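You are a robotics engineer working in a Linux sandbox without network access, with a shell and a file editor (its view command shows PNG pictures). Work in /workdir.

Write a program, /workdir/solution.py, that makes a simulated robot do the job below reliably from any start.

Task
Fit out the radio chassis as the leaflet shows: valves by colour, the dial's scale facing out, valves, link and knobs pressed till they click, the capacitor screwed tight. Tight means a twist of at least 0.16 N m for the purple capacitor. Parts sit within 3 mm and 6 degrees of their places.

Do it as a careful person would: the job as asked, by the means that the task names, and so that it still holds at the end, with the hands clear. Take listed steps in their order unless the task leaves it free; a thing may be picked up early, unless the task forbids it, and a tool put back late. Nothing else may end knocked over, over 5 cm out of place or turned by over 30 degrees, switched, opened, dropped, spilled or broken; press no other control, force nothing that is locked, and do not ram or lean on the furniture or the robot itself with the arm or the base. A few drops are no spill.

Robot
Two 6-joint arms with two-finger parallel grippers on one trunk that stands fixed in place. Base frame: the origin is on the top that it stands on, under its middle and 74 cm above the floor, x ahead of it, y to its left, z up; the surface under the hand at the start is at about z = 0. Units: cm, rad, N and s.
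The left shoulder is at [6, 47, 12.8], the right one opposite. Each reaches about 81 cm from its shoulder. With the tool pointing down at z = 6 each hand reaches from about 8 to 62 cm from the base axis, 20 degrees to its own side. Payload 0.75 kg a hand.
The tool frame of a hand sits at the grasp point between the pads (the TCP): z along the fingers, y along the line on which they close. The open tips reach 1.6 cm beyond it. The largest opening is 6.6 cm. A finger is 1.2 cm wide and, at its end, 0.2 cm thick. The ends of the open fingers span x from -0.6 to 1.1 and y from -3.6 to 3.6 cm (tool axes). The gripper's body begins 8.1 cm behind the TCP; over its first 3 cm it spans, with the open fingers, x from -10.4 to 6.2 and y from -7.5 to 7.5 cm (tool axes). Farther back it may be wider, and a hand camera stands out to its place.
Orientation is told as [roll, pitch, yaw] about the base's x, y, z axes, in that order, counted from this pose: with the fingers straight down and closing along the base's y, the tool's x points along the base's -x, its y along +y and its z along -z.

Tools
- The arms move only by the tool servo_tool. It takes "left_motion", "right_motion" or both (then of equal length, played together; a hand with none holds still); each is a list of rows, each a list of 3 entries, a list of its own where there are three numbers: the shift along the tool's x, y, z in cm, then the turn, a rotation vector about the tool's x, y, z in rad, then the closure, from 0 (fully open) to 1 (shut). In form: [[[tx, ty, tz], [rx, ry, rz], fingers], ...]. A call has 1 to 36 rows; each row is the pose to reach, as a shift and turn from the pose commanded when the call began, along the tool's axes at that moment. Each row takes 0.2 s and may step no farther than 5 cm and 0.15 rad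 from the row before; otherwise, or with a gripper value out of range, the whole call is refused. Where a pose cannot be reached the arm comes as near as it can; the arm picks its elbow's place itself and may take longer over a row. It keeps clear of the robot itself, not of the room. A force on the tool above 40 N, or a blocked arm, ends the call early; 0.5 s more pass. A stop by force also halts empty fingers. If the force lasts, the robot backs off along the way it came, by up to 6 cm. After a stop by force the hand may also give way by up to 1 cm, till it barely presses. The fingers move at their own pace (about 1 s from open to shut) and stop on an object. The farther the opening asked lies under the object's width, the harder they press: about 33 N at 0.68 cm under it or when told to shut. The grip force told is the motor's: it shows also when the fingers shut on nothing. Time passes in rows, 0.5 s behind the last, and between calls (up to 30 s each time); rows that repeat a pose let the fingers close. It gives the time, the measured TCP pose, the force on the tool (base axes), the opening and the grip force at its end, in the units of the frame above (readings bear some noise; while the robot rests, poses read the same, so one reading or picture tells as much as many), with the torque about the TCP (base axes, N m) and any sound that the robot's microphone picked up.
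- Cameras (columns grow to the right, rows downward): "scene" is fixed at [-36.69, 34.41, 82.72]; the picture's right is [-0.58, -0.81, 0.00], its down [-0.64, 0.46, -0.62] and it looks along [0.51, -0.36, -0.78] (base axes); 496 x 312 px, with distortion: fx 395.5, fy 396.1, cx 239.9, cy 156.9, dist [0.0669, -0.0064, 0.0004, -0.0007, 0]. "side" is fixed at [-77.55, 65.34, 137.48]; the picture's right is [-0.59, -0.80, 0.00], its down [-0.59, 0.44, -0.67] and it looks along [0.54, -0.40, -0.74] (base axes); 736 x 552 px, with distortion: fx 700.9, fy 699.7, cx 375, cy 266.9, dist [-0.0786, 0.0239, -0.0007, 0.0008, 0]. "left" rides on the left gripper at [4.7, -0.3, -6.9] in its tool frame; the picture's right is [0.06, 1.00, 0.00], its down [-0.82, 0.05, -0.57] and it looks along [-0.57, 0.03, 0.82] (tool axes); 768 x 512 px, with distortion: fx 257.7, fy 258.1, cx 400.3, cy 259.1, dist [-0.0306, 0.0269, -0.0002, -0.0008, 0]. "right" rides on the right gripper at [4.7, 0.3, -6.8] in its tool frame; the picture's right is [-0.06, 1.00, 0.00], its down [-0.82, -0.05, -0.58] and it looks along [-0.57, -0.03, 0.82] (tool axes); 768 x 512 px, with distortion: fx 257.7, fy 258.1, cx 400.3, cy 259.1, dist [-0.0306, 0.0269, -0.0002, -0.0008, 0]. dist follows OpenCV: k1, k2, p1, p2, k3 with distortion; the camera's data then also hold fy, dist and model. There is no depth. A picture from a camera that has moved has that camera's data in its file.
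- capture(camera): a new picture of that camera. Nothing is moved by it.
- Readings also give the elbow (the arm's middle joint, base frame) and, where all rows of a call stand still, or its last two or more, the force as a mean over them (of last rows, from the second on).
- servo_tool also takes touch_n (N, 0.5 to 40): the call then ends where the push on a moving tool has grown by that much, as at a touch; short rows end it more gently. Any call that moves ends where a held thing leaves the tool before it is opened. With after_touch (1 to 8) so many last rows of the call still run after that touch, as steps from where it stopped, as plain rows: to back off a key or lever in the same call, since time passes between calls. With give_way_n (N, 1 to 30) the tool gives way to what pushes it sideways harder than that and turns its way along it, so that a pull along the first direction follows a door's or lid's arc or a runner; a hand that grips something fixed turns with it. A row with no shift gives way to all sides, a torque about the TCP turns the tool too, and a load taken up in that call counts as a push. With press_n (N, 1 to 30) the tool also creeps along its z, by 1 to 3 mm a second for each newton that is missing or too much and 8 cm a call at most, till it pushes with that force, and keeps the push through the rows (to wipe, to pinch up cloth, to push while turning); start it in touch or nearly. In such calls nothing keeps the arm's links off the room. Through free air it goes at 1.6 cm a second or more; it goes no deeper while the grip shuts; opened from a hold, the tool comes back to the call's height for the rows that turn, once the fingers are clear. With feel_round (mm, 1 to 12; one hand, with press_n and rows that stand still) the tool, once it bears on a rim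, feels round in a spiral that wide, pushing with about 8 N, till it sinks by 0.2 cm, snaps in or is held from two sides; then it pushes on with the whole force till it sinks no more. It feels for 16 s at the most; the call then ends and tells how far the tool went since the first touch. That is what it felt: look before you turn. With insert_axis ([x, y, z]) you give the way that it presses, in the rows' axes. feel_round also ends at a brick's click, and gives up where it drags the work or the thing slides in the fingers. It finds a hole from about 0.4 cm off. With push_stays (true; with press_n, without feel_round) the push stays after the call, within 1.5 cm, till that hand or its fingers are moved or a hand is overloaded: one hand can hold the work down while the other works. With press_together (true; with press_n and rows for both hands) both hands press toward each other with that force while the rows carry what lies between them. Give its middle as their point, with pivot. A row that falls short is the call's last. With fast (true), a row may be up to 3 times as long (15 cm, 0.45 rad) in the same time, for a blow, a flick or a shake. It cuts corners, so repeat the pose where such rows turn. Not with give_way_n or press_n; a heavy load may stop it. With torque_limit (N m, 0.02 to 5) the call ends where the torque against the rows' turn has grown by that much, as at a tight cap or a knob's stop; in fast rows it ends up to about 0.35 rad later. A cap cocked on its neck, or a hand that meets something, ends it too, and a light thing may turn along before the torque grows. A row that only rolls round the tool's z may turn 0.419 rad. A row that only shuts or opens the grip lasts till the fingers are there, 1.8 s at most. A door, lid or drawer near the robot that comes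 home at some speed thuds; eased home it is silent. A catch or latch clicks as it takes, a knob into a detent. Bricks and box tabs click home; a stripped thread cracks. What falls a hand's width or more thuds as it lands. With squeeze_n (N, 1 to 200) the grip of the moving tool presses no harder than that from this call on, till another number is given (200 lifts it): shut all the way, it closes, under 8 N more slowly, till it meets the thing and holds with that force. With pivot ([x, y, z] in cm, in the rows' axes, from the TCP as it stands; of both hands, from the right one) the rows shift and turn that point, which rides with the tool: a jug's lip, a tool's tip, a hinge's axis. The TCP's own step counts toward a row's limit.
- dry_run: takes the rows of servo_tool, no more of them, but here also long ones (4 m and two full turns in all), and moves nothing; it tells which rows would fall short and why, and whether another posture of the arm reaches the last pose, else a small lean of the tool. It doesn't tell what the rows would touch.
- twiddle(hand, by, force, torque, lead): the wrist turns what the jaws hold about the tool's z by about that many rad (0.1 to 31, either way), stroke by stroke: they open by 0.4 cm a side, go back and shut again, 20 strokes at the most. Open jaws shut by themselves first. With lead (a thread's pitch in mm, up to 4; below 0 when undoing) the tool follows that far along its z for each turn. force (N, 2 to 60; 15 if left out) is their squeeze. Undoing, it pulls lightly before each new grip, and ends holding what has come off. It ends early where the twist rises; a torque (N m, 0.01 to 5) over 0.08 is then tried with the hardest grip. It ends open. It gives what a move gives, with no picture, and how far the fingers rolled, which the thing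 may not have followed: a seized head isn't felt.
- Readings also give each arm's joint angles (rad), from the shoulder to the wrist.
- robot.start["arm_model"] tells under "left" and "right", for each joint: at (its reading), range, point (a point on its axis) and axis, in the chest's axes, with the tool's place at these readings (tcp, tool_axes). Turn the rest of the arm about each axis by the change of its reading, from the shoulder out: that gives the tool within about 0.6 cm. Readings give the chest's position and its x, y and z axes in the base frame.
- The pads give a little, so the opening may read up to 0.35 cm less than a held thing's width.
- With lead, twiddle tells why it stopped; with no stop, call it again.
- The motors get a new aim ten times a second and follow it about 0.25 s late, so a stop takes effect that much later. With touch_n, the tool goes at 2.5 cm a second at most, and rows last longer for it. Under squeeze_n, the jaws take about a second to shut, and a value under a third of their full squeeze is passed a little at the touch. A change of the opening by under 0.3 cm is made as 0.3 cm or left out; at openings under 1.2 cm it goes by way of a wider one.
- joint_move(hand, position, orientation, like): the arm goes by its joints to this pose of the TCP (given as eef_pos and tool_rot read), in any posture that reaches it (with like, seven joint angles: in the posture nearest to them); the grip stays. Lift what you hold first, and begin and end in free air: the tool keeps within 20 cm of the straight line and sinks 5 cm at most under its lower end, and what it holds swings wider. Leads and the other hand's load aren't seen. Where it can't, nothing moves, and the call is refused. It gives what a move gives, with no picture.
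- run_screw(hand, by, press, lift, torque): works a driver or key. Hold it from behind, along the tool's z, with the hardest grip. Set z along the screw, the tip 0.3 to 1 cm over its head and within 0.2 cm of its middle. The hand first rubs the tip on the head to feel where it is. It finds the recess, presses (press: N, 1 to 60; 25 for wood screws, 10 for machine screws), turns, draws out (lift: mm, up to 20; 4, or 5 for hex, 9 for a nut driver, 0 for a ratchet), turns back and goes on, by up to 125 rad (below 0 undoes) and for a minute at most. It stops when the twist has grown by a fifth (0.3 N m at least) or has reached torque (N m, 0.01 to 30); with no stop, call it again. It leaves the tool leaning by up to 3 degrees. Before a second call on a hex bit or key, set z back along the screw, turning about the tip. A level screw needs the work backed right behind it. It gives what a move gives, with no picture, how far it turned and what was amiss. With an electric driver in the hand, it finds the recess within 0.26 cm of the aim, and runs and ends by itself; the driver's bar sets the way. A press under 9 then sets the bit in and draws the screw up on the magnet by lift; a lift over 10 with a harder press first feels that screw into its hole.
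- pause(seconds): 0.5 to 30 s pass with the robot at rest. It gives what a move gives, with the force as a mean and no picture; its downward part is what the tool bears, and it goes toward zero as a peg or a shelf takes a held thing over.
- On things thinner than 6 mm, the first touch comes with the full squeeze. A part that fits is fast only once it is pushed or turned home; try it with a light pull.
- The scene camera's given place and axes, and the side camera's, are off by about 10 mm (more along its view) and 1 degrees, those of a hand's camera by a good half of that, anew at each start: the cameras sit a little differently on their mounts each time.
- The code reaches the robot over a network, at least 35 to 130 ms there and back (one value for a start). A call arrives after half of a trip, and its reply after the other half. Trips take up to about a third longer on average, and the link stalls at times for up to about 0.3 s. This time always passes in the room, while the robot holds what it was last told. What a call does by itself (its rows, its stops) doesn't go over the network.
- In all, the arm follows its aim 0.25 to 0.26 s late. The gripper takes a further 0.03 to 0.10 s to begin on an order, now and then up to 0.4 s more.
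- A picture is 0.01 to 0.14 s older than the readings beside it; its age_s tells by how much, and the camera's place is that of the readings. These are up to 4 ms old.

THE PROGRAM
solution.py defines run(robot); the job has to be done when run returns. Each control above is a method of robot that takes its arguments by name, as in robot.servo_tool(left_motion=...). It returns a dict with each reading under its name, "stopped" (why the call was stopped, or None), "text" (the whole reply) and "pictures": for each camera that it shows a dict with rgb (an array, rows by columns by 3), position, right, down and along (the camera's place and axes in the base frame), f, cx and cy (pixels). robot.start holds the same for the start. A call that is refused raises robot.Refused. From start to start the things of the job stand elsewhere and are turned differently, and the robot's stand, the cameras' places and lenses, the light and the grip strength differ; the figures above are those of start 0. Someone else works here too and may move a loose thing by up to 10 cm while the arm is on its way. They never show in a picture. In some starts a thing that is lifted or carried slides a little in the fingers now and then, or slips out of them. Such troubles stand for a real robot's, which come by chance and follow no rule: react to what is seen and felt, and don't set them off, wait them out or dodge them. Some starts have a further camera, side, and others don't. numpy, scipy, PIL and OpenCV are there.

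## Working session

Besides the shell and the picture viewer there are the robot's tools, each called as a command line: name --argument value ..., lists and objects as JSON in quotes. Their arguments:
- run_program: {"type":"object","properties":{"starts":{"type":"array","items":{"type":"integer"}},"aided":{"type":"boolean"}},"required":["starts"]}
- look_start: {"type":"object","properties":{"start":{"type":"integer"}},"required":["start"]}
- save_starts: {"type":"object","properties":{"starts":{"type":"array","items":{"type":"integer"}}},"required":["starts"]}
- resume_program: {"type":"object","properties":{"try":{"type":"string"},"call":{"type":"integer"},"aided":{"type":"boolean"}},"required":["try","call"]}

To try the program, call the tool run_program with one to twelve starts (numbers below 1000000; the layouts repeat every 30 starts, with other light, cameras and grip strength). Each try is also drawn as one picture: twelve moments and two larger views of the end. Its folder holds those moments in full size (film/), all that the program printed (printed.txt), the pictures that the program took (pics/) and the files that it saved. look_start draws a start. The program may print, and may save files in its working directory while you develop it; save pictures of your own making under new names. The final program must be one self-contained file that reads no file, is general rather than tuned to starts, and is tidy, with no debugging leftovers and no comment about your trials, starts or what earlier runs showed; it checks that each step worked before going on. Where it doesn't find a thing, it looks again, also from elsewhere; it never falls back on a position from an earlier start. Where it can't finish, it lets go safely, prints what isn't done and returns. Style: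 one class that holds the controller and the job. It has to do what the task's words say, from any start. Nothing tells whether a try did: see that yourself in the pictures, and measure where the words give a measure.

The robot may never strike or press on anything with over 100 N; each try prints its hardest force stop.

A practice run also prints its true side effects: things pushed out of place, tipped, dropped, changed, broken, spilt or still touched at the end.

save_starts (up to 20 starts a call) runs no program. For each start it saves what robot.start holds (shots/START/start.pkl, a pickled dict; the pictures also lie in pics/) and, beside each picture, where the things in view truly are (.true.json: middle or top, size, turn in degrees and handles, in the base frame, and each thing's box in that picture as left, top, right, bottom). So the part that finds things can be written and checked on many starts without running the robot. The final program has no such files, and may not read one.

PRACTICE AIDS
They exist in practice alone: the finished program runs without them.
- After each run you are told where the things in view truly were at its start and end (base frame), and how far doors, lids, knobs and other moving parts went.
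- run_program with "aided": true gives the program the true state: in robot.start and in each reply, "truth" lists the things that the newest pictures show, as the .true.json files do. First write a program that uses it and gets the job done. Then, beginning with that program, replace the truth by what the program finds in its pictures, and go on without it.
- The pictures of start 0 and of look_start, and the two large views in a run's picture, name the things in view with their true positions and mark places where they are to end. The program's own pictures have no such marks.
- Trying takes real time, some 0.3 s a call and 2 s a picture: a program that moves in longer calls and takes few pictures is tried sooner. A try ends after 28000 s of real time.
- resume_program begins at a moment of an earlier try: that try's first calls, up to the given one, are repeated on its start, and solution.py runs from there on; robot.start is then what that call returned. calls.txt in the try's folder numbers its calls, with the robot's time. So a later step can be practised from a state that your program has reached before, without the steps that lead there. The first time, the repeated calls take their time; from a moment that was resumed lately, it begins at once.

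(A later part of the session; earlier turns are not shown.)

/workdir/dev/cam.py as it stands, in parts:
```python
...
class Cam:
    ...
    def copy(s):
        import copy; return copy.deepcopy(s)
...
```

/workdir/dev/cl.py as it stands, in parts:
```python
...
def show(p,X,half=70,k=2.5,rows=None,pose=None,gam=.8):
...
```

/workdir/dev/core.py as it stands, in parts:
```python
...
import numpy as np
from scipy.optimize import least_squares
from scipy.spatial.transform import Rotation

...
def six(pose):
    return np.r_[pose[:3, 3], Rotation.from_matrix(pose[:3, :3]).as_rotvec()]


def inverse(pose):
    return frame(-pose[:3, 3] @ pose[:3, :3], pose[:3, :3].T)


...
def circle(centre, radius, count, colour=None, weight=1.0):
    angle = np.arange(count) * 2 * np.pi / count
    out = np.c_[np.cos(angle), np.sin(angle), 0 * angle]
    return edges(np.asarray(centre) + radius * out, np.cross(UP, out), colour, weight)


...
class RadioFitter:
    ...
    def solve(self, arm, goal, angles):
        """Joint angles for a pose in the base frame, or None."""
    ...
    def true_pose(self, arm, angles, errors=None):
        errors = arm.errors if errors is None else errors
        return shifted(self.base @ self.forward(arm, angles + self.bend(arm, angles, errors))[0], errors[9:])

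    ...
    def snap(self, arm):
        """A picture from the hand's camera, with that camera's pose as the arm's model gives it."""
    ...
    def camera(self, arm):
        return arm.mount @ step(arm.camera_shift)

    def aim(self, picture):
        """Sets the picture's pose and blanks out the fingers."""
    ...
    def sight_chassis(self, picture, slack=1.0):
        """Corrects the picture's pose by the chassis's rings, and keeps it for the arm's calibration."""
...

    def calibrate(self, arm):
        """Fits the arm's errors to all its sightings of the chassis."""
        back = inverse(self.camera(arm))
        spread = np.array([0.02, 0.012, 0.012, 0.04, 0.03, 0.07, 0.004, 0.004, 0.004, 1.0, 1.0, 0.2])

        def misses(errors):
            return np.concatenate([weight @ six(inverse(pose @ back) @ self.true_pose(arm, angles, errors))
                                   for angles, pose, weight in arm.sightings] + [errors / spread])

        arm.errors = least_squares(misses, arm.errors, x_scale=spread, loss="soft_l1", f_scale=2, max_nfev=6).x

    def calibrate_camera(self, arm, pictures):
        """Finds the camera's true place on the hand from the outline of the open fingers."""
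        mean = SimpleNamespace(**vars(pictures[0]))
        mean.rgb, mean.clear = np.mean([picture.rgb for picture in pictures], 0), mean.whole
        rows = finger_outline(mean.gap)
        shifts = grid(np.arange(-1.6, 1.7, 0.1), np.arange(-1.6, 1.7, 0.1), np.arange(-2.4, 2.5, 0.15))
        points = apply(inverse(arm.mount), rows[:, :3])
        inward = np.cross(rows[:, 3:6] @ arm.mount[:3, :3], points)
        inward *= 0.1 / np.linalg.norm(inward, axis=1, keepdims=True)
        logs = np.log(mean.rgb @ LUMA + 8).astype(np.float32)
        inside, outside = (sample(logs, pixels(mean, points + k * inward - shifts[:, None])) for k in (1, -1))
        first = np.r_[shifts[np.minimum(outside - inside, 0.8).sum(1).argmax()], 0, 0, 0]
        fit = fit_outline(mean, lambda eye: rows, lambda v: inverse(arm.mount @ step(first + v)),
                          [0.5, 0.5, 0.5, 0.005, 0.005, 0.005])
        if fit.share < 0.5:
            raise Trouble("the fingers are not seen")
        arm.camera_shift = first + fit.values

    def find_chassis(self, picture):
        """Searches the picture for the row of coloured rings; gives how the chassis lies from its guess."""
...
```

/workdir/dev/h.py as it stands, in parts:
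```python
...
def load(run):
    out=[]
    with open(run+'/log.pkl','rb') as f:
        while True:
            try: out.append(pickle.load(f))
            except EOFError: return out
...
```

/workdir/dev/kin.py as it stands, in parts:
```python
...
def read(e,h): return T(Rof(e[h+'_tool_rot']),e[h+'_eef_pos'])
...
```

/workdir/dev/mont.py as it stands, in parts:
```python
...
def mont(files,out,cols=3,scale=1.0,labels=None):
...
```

View /workdir/start0/pics/000_scene.png

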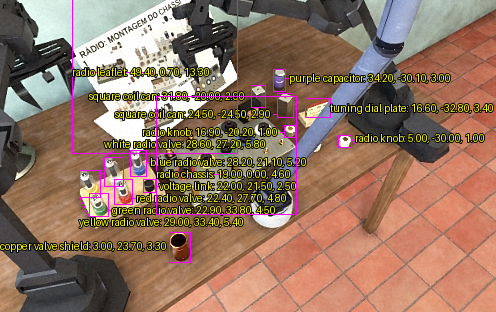

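View /workdir/v/a.png

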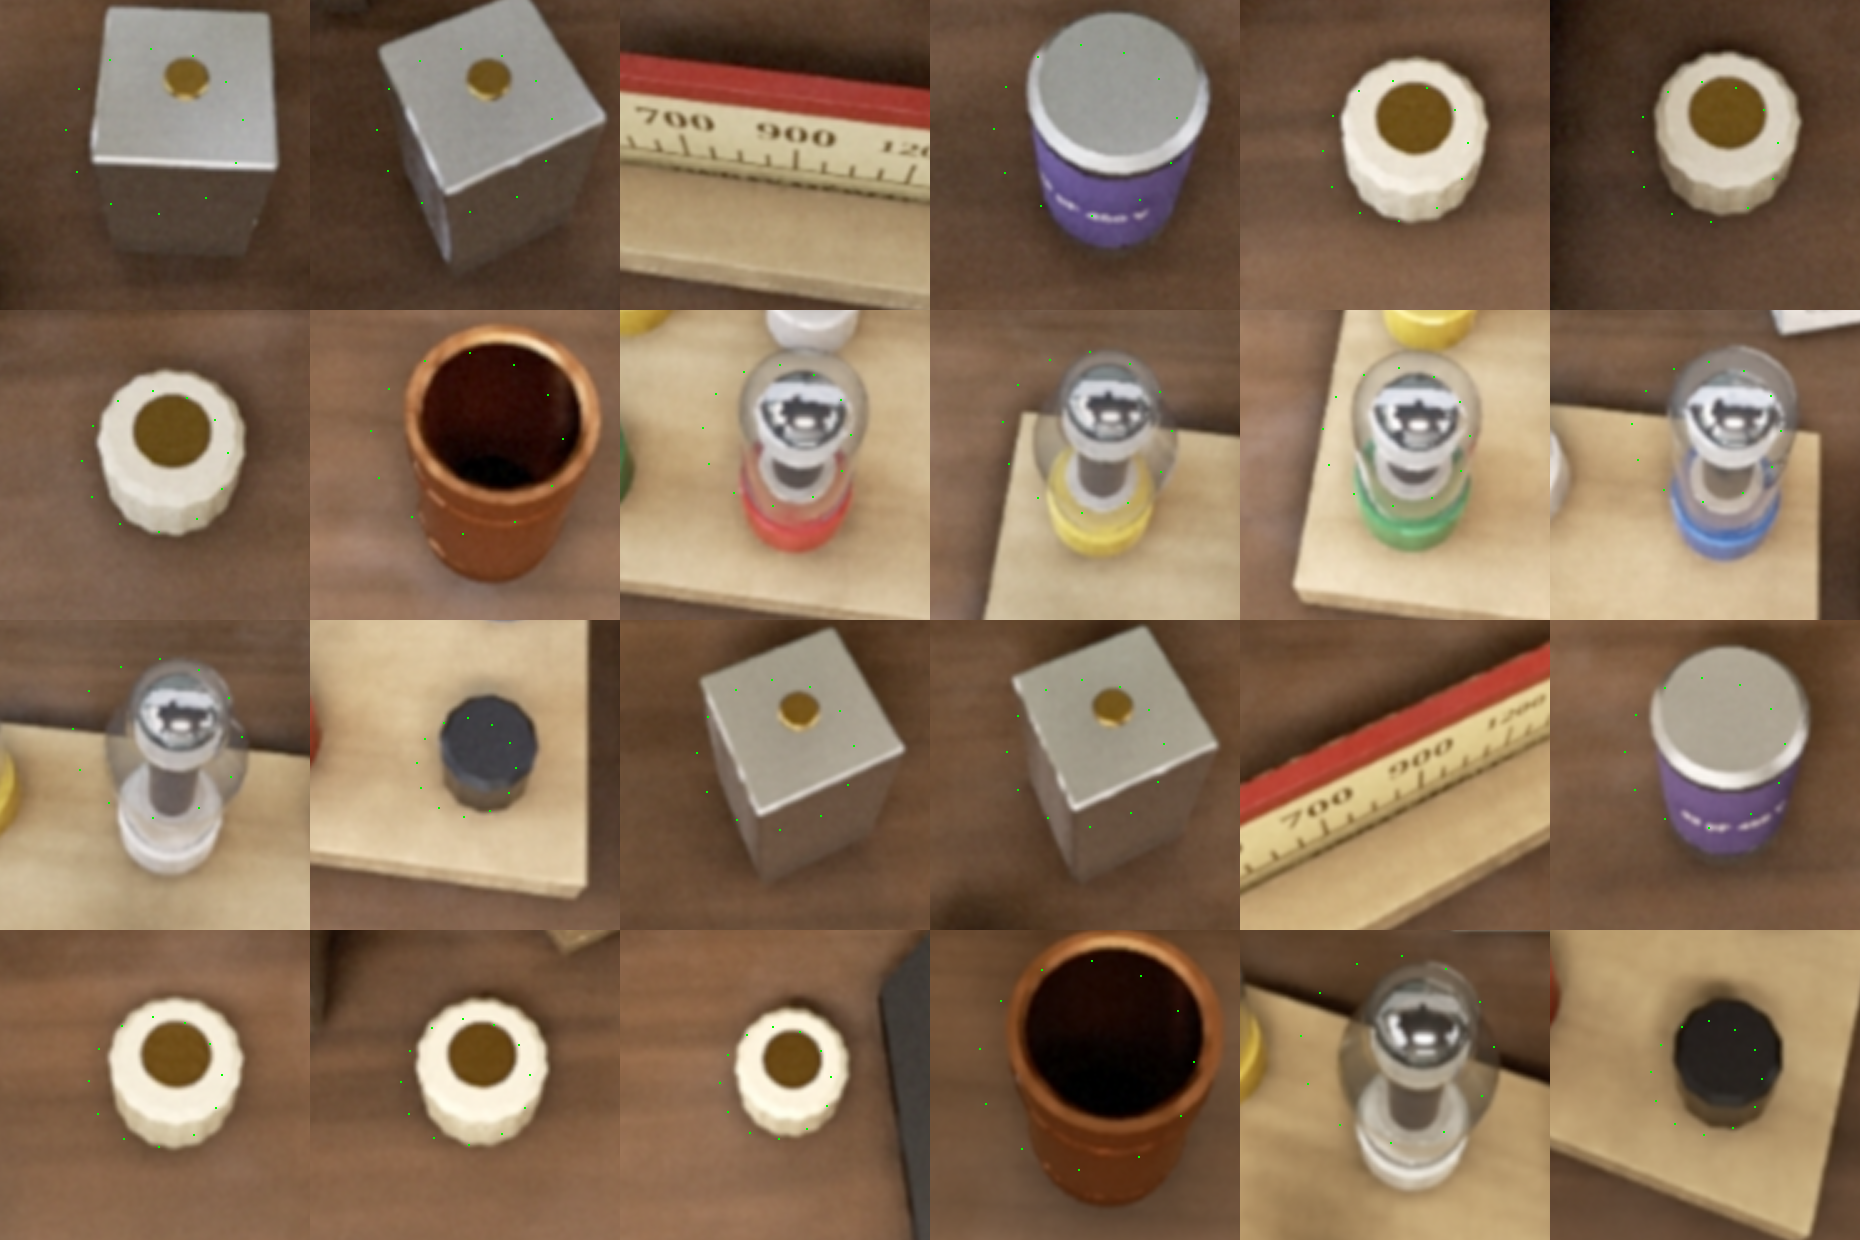

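```bash
cd /workdir; cat runs/007_start0/say.txt runs/007_start3/say.txt; ls runs/007_start0 runs/007_start0/pics | head -30; ls shots/0 shots/0/pics; python -c "
import json
t=json.load(open('shots/0/pics/000_scene.true.json'))
print(json.dumps(t)[:3000])"
```

```text
right base [-19.5   0.5   0.    0.    0.    0. ] cam [-0.17 -0.37  0.41 -0.03 -0.22 -0.13] err [-0.59 -0.91 -0.18  2.51 -0.47  1.01  0.16 -0.03 -0.02] [ 0.42 -0.65 -0.12] [(223, np.float64(0.9)), (148, np.float64(0.88)), (240, np.float64(0.89)), (164, np.float64(0.64)), (251, np.float64(0.86)), (31, np.float64(0.49))]
survey 104 [-0.05 -0.12  0.04 -0.1   0.07 -0.02]
survey 119 [-0.02 -0.06  0.01  0.    0.09  0.05]
square coil can [-0.02  0.03 -0.17 -0.3   0.16 -0.33] None
square coil can [ 0.04 -0.   -0.24 -0.16 -0.31  0.33] None
tuning dial plate [ 0.02 -0.07 -0.18 -0.05 -0.16  0.2 ] None
purple capacitor [-0.03  0.1  -0.06  0.02  0.47  0.24] None
radio knob [ 0.05 -0.18 -0.07  0.5  -0.39 -0.12] None
radio knob [-0.05  0.17 -0.11 -0.06  0.35  0.18] None
radio knob [-0.05 -0.15 -0.08  0.3  -0.39  0.11] None
left base [-19.5   0.5   0.    0.    0.    0. ] cam [ 0.23  0.39 -1.32  0.01  0.41  0.45] err [ 0.63  0.69 -0.35  1.33 -2.98  5.09  0.27 -0.06 -0.01] [0.29 0.19 1.24] [(157, np.float64(0.67)), (118, np.float64(0.73)), (189, np.float64(0.8)), (128, np.float64(0.57)), (208, np.float64(0.79))]
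survey 100 [ 0.33  0.22  0.16 -0.27  0.3   0.18]
survey 79 [-0.03  0.01 -0.01  0.06  0.09  0.  ]
copper valve shield [-0.04  0.1   0.17 -0.45 -0.3   0.22] None
red radio valve [ 0.03 -0.03 -0.03 -0.02  0.43  0.03] None
yellow radio valve [-0.04  0.01 -0.04  0.07  0.25 -0.16] None
green radio valve [ 0.16 -0.06 -0.04 -0.25  0.04  0.03] None
blue radio valve [ 0.06 -0.02  0.05 -0.24  0.22  0.13] None
white radio valve [ 0.07  0.05 -0.05  0.12 -0.06  0.15] None
voltage link [ 0.13  0.11 -0.07 -0.02 -0.08 -0.02] None
101.79658365249634 8.170005123
right base [-19.5 -10.    0.    0.    0.    0. ] cam [-0.28  0.38 -0.65  0.31  0.04 -0.21] err [ 0.02 -0.   -0.2   1.27 -0.12 -0.58  0.13  0.01  0.02] [ 0.91 -0.44  0.5 ] [(165, np.float64(0.85)), (98, np.float64(0.77)), (213, np.float64(0.93)), (137, np.float64(0.61)), (206, np.float64(0.78))]
survey 25 [ 0.03 -0.11  0.05  0.28  0.17 -0.15]
survey 73 [-0.05 -0.1   0.01 -0.08  0.01 -0.07]
square coil can [-0.08 -0.17  0.04  0.23  0.35  0.05] None
square coil can [-0.01  0.04 -0.43 -0.99 -0.56  0.08] None
tuning dial plate [ 0.12 -0.09 -0.03  0.02 -0.18  0.05] None
purple capacitor [ 0.01 -0.1   0.03  0.05  0.32  0.11] None
radio knob [ 0.07 -0.11 -0.01 -0.01 -0.56 -0.13] None
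radio knob [-0.16 -0.13 -0.03  0.06  0.06  0.11] None
radio knob [ 0.09 -0.11 -0.08 -0.51 -0.14  0.04] None
left base [-19.5 -10.    0.    0.    0.    0. ] cam [-0.06  0.07  0.52 -0.16  0.3   0.15] err [ 0.   -0.42 -0.32 -0.24 -1.44  4.54  0.23  0.02  0.08] [-0.15  0.04  0.21] [(253, np.float64(0.87)), (113, np.float64(0.67)), (182, np.float64(0.8)), (96, np.float64(0.42)), (217, np.float64(0.82)), (29, np.float64(0.72))]
survey 178 [-0.2  -0.02  0.01  0.1   0.22  0.15]
survey 107 [ 0.05 -0.07 -0.15 -0.23 -0.05 -0.13]
survey 38 [ 0.05  0.07 -0.04 -0.04 -0.05 -0.15]
copper valve shield [ 0.05 -0.04  0.   -0.09 -0.02 -0.05] None
red radio valve [-0.05 -0.07  0.06  0.27  0.41 -0.01] None
yellow radio valve [-0.12  0.11 -0.13  0.12 -0.21 -0.01] None
green radio valve [ 0.04  0.1  -0.09  0.16  0.34 -0.29] None
blue radio valve [-0.01  0.02 -0.1  -0.2  -0.05  0.02] None
white radio valve [-0.07 -0.09 -0.04  0.13 -0.03  0.11] None
voltage link [ 0.17  0.12 -0.04 -0.27  0.04 -0.04] None
96.076824426651 8.510891305
runs/007_start0:
calls.txt
film
film.png
log.pkl
pics
printed.txt
say.txt
solution.py

runs/007_start0/pics:
000_left.json
000_left.png
000_right.json
000_right.png
000_scene.json
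000_scene.png
000_side.json
000_side.png
003_right.json
003_right.png
006_right.json
006_right.png
008_right.json
008_right.png
011_right.json
011_right.png
013_right.json
013_right.png
016_right.json
shots/0:
pics
start.pkl

shots/0/pics:
000_left.json
000_left.png
000_left.true.json
000_right.json
000_right.png
000_right.true.json
000_scene.json
000_scene.png
000_scene.true.json
000_side.json
000_side.png
000_side.true.json
{"time_s": 0.0, "things": [{"name": "copper valve shield", "centre": [3.0, 23.7, 3.3], "size": [3.8, 3.8, 6.6], "yaw": -117.0, "tilt": 0, "foot_top_z": [0.0, 6.6], "box": [169, 232, 190, 262]}, {"name": "square coil can", "centre": [31.8, -20.0, 2.9], "size": [3.1, 3.1, 5.8], "yaw": -96.0, "tilt": 0, "foot_top_z": [0.0, 5.8], "box": [251, 85, 265, 107]}, {"name": "square coil can", "centre": [24.5, -24.5, 2.9], "size": [3.1, 3.1, 5.8], "yaw": -68.0, "tilt": 0, "foot_top_z": [0.0, 5.8], "box": [277, 93, 293, 117]}, {"name": "tuning dial plate", "centre": [16.6, -32.8, 3.4], "size": [12.0, 0.4, 5.5], "yaw": -101.0, "tilt": 0, "foot_top_z": [0.6, 6.1], "box": [305, 98, 330, 117]}, {"name": "red radio valve", "centre": [22.4, 27.7, 4.8], "size": [3.0, 3.0, 8.0], "yaw": -94.0, "tilt": 0, "foot_top_z": [0.9, 8.8], "box": [114, 179, 132, 204]}, {"name": "yellow radio valve", "centre": [29.0, 33.4, 5.4], "size": [3.4, 3.4, 9.2], "yaw": -94.0, "tilt": 0, "foot_top_z": [0.9, 10.0], "box": [79, 170, 100, 197]}, {"name": "green radio valve", "centre": [22.9, 33.8, 4.5], "size": [3.0, 3.0, 7.4], "yaw": -94.0, "tilt": 0, "foot_top_z": [0.9, 8.2], "box": [89, 193, 108, 216]}, {"name": "blue radio valve", "centre": [28.2, 21.1, 5.2], "size": [3.0, 3.0, 8.8], "yaw": -94.0, "tilt": 0, "foot_top_z": [0.9, 9.6], "box": [130, 150, 146, 176]}, {"name": "white radio valve",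 "centre": [28.6, 27.2, 5.8], "size": [3.4, 3.4, 9.9], "yaw": -94.0, "tilt": 0, "foot_top_z": [0.9, 10.8], "box": [104, 157, 123, 186]}, {"name": "voltage link", "centre": [22.0, 21.5, 2.5], "size": [2.5, 2.5, 3.4], "yaw": -94.0, "tilt": 0, "foot_top_z": [0.9, 4.2], "box": [143, 179, 155, 192]}, {"name": "purple capacitor", "centre": [34.2, -30.1, 3.0], "size": [3.2, 3.2, 6.0], "yaw": -115.0, "tilt": 0, "foot_top_z": [0.0, 6.0], "box": [273, 69, 285, 91]}, {"name": "radio knob", "centre": [8.7, -22.3, 1.0], "size": [2.9, 2.9, 2.0], "yaw": -96.0, "tilt": 0, "foot_top_z": [0.0, 2.0]}, {"name": "radio knob", "centre": [16.9, -20.2, 1.0], "size": [2.9, 2.9, 2.0], "yaw": -98.0, "tilt": 0, "foot_top_z": [0.0, 2.0], "box": [284, 125, 295, 137]}, {"name": "radio knob", "centre": [5.0, -30.0, 1.0], "size": [2.9, 2.9, 2.0], "yaw": -110.0, "tilt": 0, "foot_top_z": [0.0, 2.0], "box": [338, 135, 351, 147]}, {"name": "radio chassis", "centre": [19.0, 0.0, 4.6], "size": [32.0, 19.0, 9.2], "yaw": -90.0, "tilt": 0, "foot_top_z": [0.0, 9.2], "box": [156, 96, 296, 214]}, {"name": "radio leaflet", "centre": [49.4, 0.7, 13.3], "size": [42.0, 19.3, 26.5], "yaw": -77.0, "tilt": 0, "foot_top_z": [0.0, 26.5], "box": [72, -4, 237, 153]}]}
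```

```bash
cd /workdir; python - <<'E'
import re
s=open('dev/core.py').read()
old=s[s.index("    def calibrate(self, arm):"):s.index("    def calibrate_camera")]
new='''    def calibrate(self, arm, rounds=3):
        """Fits the arm's errors to all its sightings of the chassis."""
        back = inverse(self.camera(arm))
        spread = np.array([0.02, 0.012, 0.012, 0.04, 0.03, 0.07, 0.004, 0.004, 0.004, 0.6, 0.6, 0.15])

        def misses(errors):
            return np.array([weight @ six(inverse(pose @ back) @ self.true_pose(arm, angles, errors))
                             for angles, pose, weight in arm.sightings])

        miss = misses(arm.errors)
        slopes = np.stack([misses(arm.errors + 0.01 * e) - miss for e in np.diag(spread)], -1) * 100
        for _ in range(rounds):
            change = np.zeros(12)
            for _ in range(8):
                trust = (1 + ((miss + slopes @ change) ** 2).sum(1) / 30) ** -0.5
                rows, wanted = (slopes * trust[:, None, None]).reshape(-1, 12), (miss * trust[:, None]).ravel()
                change = -np.linalg.solve(rows.T @ rows + np.eye(12), rows.T @ wanted + arm.errors / spread)
            arm.errors = arm.errors + change * spread
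            miss = misses(arm.errors)
        return np.linalg.norm(miss, axis=1)

'''
s=s.replace(old,new).replace("from scipy.optimize import least_squares\n","")
open('dev/core.py','w').write(s)
E
cat > dev/rp.py <<'E'
"""offline replay of logged pictures"""
import sys,glob; sys.path.insert(0,'/workdir/dev')
from h import load; from core import *; import core
np.set_printoptions(suppress=True,precision=2,linewidth=200)
def dec(e): return {**e,'pictures':{c:{**p,'rgb':cv2.imdecode(p['rgb'],1)[...,::-1]} for c,p in e['pictures'].items()}}
class Fake:
    def __init__(s,L): s.start=dec(L[0])
    def capture(s,camera): return dec(s.next)
def pictures(run,cls=None):
    L=load(run); f=Fake(L); s=(cls or RadioFitter)(f); out=[]
    for i,e in enumerate(L):
        if 'left_eef_pos' in e: s.state=e
        if e['call']=='capture' and e['kw']['camera'] in s.arms:
            f.next=e; p=s.snap(s.arms[e['kw']['camera']]); p.n=e['n']; p.truth=e.get('truth')
            p.e=L[i+1] if i+1<len(L) and L[i+1]['call']=='note' else {}
            out.append(p)
    return s,out,L
E
cat > dev/t1.py <<'E'
from rp import *
for run in sorted(glob.glob('/workdir/runs/007_*')):
    s,P,L=pictures(run)
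    s.base=[p.e['base'] for p in P if 'base' in p.e][0]
    th=[e for e in L if e.get('tag')=='truth'][-1]['things']; ch=[t for t in th if 'chassis' in t['name']][0]['centre']
    print(run,six(s.base)[:3],ch)
    for arm in s.arms.values():
        ps=[p for p in P if p.arm is arm and p.e.get('tag')!='close']
        s.calibrate_camera(arm,ps[:2]); c2=arm.camera_shift.copy()
        s.calibrate_camera(arm,ps[:6]); print(' cam',c2*[1,1,1,57,57,57],arm.camera_shift*[1,1,1,57,57,57])
        s.aim(ps[0]); f=s.find_chassis(ps[0]); ps[0].pose=inverse(f)@ps[0].pose; s.sight_chassis(ps[0],10); s.calibrate(arm)
        for p in ps[1:]:
            s.aim(p)
            if s.sight_chassis(p,5): r=s.calibrate(arm)
        print(' ',arm.hand,arm.errors[:9]*57,arm.errors[9:],r)
        arm.sightings=[]; fits=[]
        for p in ps:
            s.aim(p)
            if s.sight_chassis(p,3): fits.append((p.fit.hits,round(float(p.fit.share),2)))
        r=s.calibrate(arm)
        print(' ',arm.hand,arm.errors[:9]*57,arm.errors[9:],r,'base',-(s.base[:3,3]+arm.errors[9:]),fits)
E
cd dev; python t1.py
```

```text
/workdir/runs/007_start0 [-19.5   0.5   0. ] [19.0, 0.0, 4.6]
 cam [-0.17 -0.37  0.41 -0.03 -0.19 -0.12] [-0.17 -0.37  0.41 -0.03 -0.22 -0.13]
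  right [-0.91 -0.24 -0.58  2.43 -0.5   0.71  0.08 -0.02  0.03] [ 0.1  -0.74  0.09] [1.49 1.52 1.44 1.05 2.4  0.51 1.75 0.95]
  right [-0.91 -0.25 -0.58  2.43 -0.5   0.71  0.09 -0.01  0.03] [ 0.1  -0.74  0.09] [1.39 1.4  1.44 1.02 2.34 0.59 1.46 0.9 ] base [19.4   0.24 -0.09] [(246, 0.9), (159, 0.87), (251, 0.9), (170, 0.63), (249, 0.84), (37, 0.51), (105, 0.7), (116, 0.82)]
 cam [ 0.24  0.4  -1.32  0.03  0.36  0.44] [ 0.23  0.39 -1.32  0.01  0.41  0.45]
  left [-0.32 -0.29 -0.54  1.11 -1.93  4.23  0.15 -0.04  0.01] [-0.35 -0.26  0.2 ] [2.39 2.05 1.69 1.16 1.22 0.99 0.93]
  left [-0.32 -0.31 -0.52  1.11 -1.95  4.22  0.15 -0.04  0.01] [-0.35 -0.26  0.19] [1.92 1.92 1.56 1.17 1.21 0.85 0.65] base [19.85 -0.24 -0.19] [(155, 0.67), (116, 0.74), (189, 0.81), (127, 0.58), (208, 0.79), (102, 0.68), (79, 0.53)]Traceback (most recent call last):
  File "/workdir/dev/t1.py", line 5, in <module>
    th=[e for e in L if e.get('tag')=='truth'][-1]['things']; ch=[t for t in th if 'chassis' in t['name']][0]['centre']
                                                                 ~~~~~~~~~~~~~~~~~~~~~~~~~~~~~~~~~~~~~~~~~^^^
IndexError: list index out of range
```

```bash
cd /workdir/dev; cat > t1.py <<'E'
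from rp import *
import json,pickle
def truth(n):
    d={}
    for f in glob.glob(f'/workdir/shots/{n%30}/pics/*.true.json'):
        for t in json.load(open(f))['things']: d[(t['name'],tuple(t['centre']))]=t
    return list(d.values())
def calibrated(run,loud=False):
    s,P,L=pictures(run)
    s.base=[p.e['base'] for p in P if 'base' in p.e][0]
    for arm in s.arms.values():
        ps=[p for p in P if p.arm is arm and p.e.get('tag')!='close']
        s.calibrate_camera(arm,ps[:2])
        s.aim(ps[0]); f=s.find_chassis(ps[0]); ps[0].pose=inverse(f)@ps[0].pose; s.sight_chassis(ps[0],10); s.calibrate(arm)
        for p in ps[1:]:
            s.aim(p)
            if s.sight_chassis(p,5): r=s.calibrate(arm)
        if loud: print(' ',arm.hand,arm.errors[:9]*57,arm.errors[9:],r,'base',-(s.base[:3,3]+arm.errors[9:]))
    for p in P: s.aim(p)
    return s,P,L
if __name__=='__main__':
  for run in sorted(glob.glob('/workdir/runs/007_*')):
    n=int(run.split('start')[1]); print(n,[t['centre'] for t in truth(n) if 'chassis' in t['name']])
    calibrated(run,True)
E
python t1.py; python - <<'E'
import sys; sys.path.insert(0,'/workdir/dev')
from t1 import *
print([(n,[t['centre'][:2]+[t['yaw']] for t in truth(n) if 'chassis' in t['name']]) for n in range(30)])
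E
```

```text
0 [[19.0, 0.0, 4.6]]
  right [-0.89 -0.23 -0.58  2.42 -0.48  0.73  0.08 -0.02  0.03] [ 0.11 -0.73  0.09] [1.52 1.51 1.41 1.07 2.31 0.5  1.78 0.95] base [19.39  0.23 -0.09]
  left [-0.29 -0.29 -0.54  1.09 -1.92  4.27  0.15 -0.04  0.01] [-0.34 -0.26  0.2 ] [2.26 2.05 1.65 1.17 1.22 0.94 1.03] base [19.84 -0.24 -0.2 ]
21 []
  right [-0.67 -0.23 -0.6   1.87 -0.12  1.4  -0.01 -0.06 -0.  ] [ 0.24 -0.85  0.06] [1.17 1.61 1.95 1.68 2.37 0.46 2.12 1.25] base [19.26  0.35 -0.06]
  left [ 1.23  0.23 -0.77 -3.75  0.01  0.66  0.18  0.01  0.08] [ 0.3  -0.74  0.19] [2.52 2.79 3.56 2.19 3.74 2.18 0.83 0.72] base [19.2   0.24 -0.19]
23 []
  right [-0.64 -0.3  -0.09  1.62  0.15  1.43  0.3   0.04  0.04] [ 0.01 -0.68  0.15] [1.06 1.67 1.52 1.09 2.67 1.18 2.35] base [18.99 10.18 -0.15]
  left [ 0.22 -0.2  -0.28 -0.99 -1.19 -1.61  0.23  0.    0.01] [-0.54 -0.55  0.13] [1.06 2.71 1.84 1.17 1.63 1.39 2.5  1.61 2.55] base [19.54 10.05 -0.13]
25 []
  right [-0.13  0.07 -0.94  0.55  0.84 -0.57  0.1  -0.07  0.02] [ 0.5  -0.22  0.06] [1.54 1.93 2.31 1.72 1.72 0.75 2.02 0.73] base [19.    0.22 -0.06]
  left [-0.47 -0.03 -0.72  1.77  1.59 -0.94  0.03 -0.06  0.02] [0.8  0.23 0.21] [2.29 1.96 2.04 2.66 1.84 1.05 1.82 1.46] base [18.7  -0.23 -0.21]
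3 [[19.0, 10.0, 4.6]]
  right [-0.34 -0.29 -0.28  1.1   0.22 -0.88  0.05 -0.    0.01] [ 0.59 -0.23  0.09] [1.8  1.   1.73 1.47 2.08 1.22 1.9 ] base [18.91 10.23 -0.09]
  left [-0.06 -0.05 -0.52 -0.12 -1.41  4.46  0.18 -0.    0.06] [-0.09  0.15  0.28] [1.78 2.36 1.88 1.91 2.3  1.28 2.04 2.55 1.85] base [19.59  9.85 -0.28]
5 []
  right [-0.63 -0.29 -0.45  2.07  0.64 -2.1   0.    0.03  0.04] [ 1.24 -0.43  0.11] [1.18 2.24 2.6  0.74 3.06 1.14 2.02 1.2 ] base [18.76  0.43 -0.11]
  left [ 0.58  0.18 -0.93 -0.9   0.15 -0.07 -0.07 -0.06  0.03] [ 0.72 -0.07  0.1 ] [1.71 1.15 1.88 3.72 2.83 2.08 1.62] base [19.28  0.07 -0.1 ]
[(0, [[19.0, 0.0, -90.0]]), (1, [[19.0, 0.0, -90.0]]), (2, [[19.0, 0.0, -90.0]]), (3, [[19.0, 10.0, -90.0]]), (4, [[19.0, 0.0, -90.0]]), (5, []), (6, [[19.0, 0.0, -90.0]]), (7, [[19.0, 0.0, -90.0]]), (8, [[19.0, 0.0, -90.0]]), (9, [[19.0, 0.0, -90.0]]), (10, [[19.0, 0.0, -90.0]]), (11, []), (12, [[19.0, 0.0, -90.0]]), (13, [[19.0, 0.0, -90.0]]), (14, [[19.0, 0.0, -90.0]]), (15, []), (16, [[19.0, 0.0, -90.0]]), (17, [[19.0, 0.0, -90.0]]), (18, []), (19, [[19.0, 0.0, -90.0]]), (20, []), (21, []), (22, [[19.0, 0.0, -90.0]]), (23, []), (24, [[19.0, 0.0, -90.0]]), (25, []), (26, []), (27, [[19.0, 0.0, -90.0]]), (28, []), (29, [])]
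```

```bash
cd /workdir/dev; cat > t2.py <<'E'
from t1 import *
from cl import show; from mont import mont
out=[]
for run in sorted(glob.glob('/workdir/runs/007_*')):
    n=int(run.split('start')[1]); s,P,L=calibrated(run)
    y0=10 if n in(3,23) else 0
    for p in P:
        if p.e.get('tag') in('close','survey'):
            out.append(dict(n=n,y0=y0,tag=p.e['tag'],thing=p.e.get('thing'),rgb=p.rgb.round().clip(0,255).astype(np.uint8),clear=p.clear,whole=p.whole,focal=p.focal,centre=p.centre,pose=p.pose,hand=p.arm.hand,cam=s.camera(p.arm),gap=p.gap,things=[e for e in L if e.get('tag')=='truth'][-1]['things']))
pickle.dump(out,open('close.pkl','wb'))
E
python t2.py; cat > t3.py <<'E'
from rp import *
import pickle
from cl import show; from mont import mont
def closes():
    D=[SimpleNamespace(**d) for d in pickle.load(open('/workdir/dev/close.pkl','rb'))]
    for p in D: p.rgb=p.rgb.astype(np.float32)
    return D
if __name__=='__main__':
  ims=[]
  for p in closes():
    if p.tag=='close' and p.n in(0,3):
        t=p.thing; c=np.array(t['centre'])-(19,p.y0,0); r=t['size'][0]/2; z0,z1=t['foot_top_z']
        if 'dial' in t['name']: continue
        rows=np.vstack([circle((*c[:2],z1),r,24),circle((*c[:2],z0 if z0==0 else 2),r,24)])
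        ims.append(show(p,c,60,2.5,rows))
  mont(ims[:24],'../v/a.png',6)
E
python t3.py
```

```text
(no output)
```

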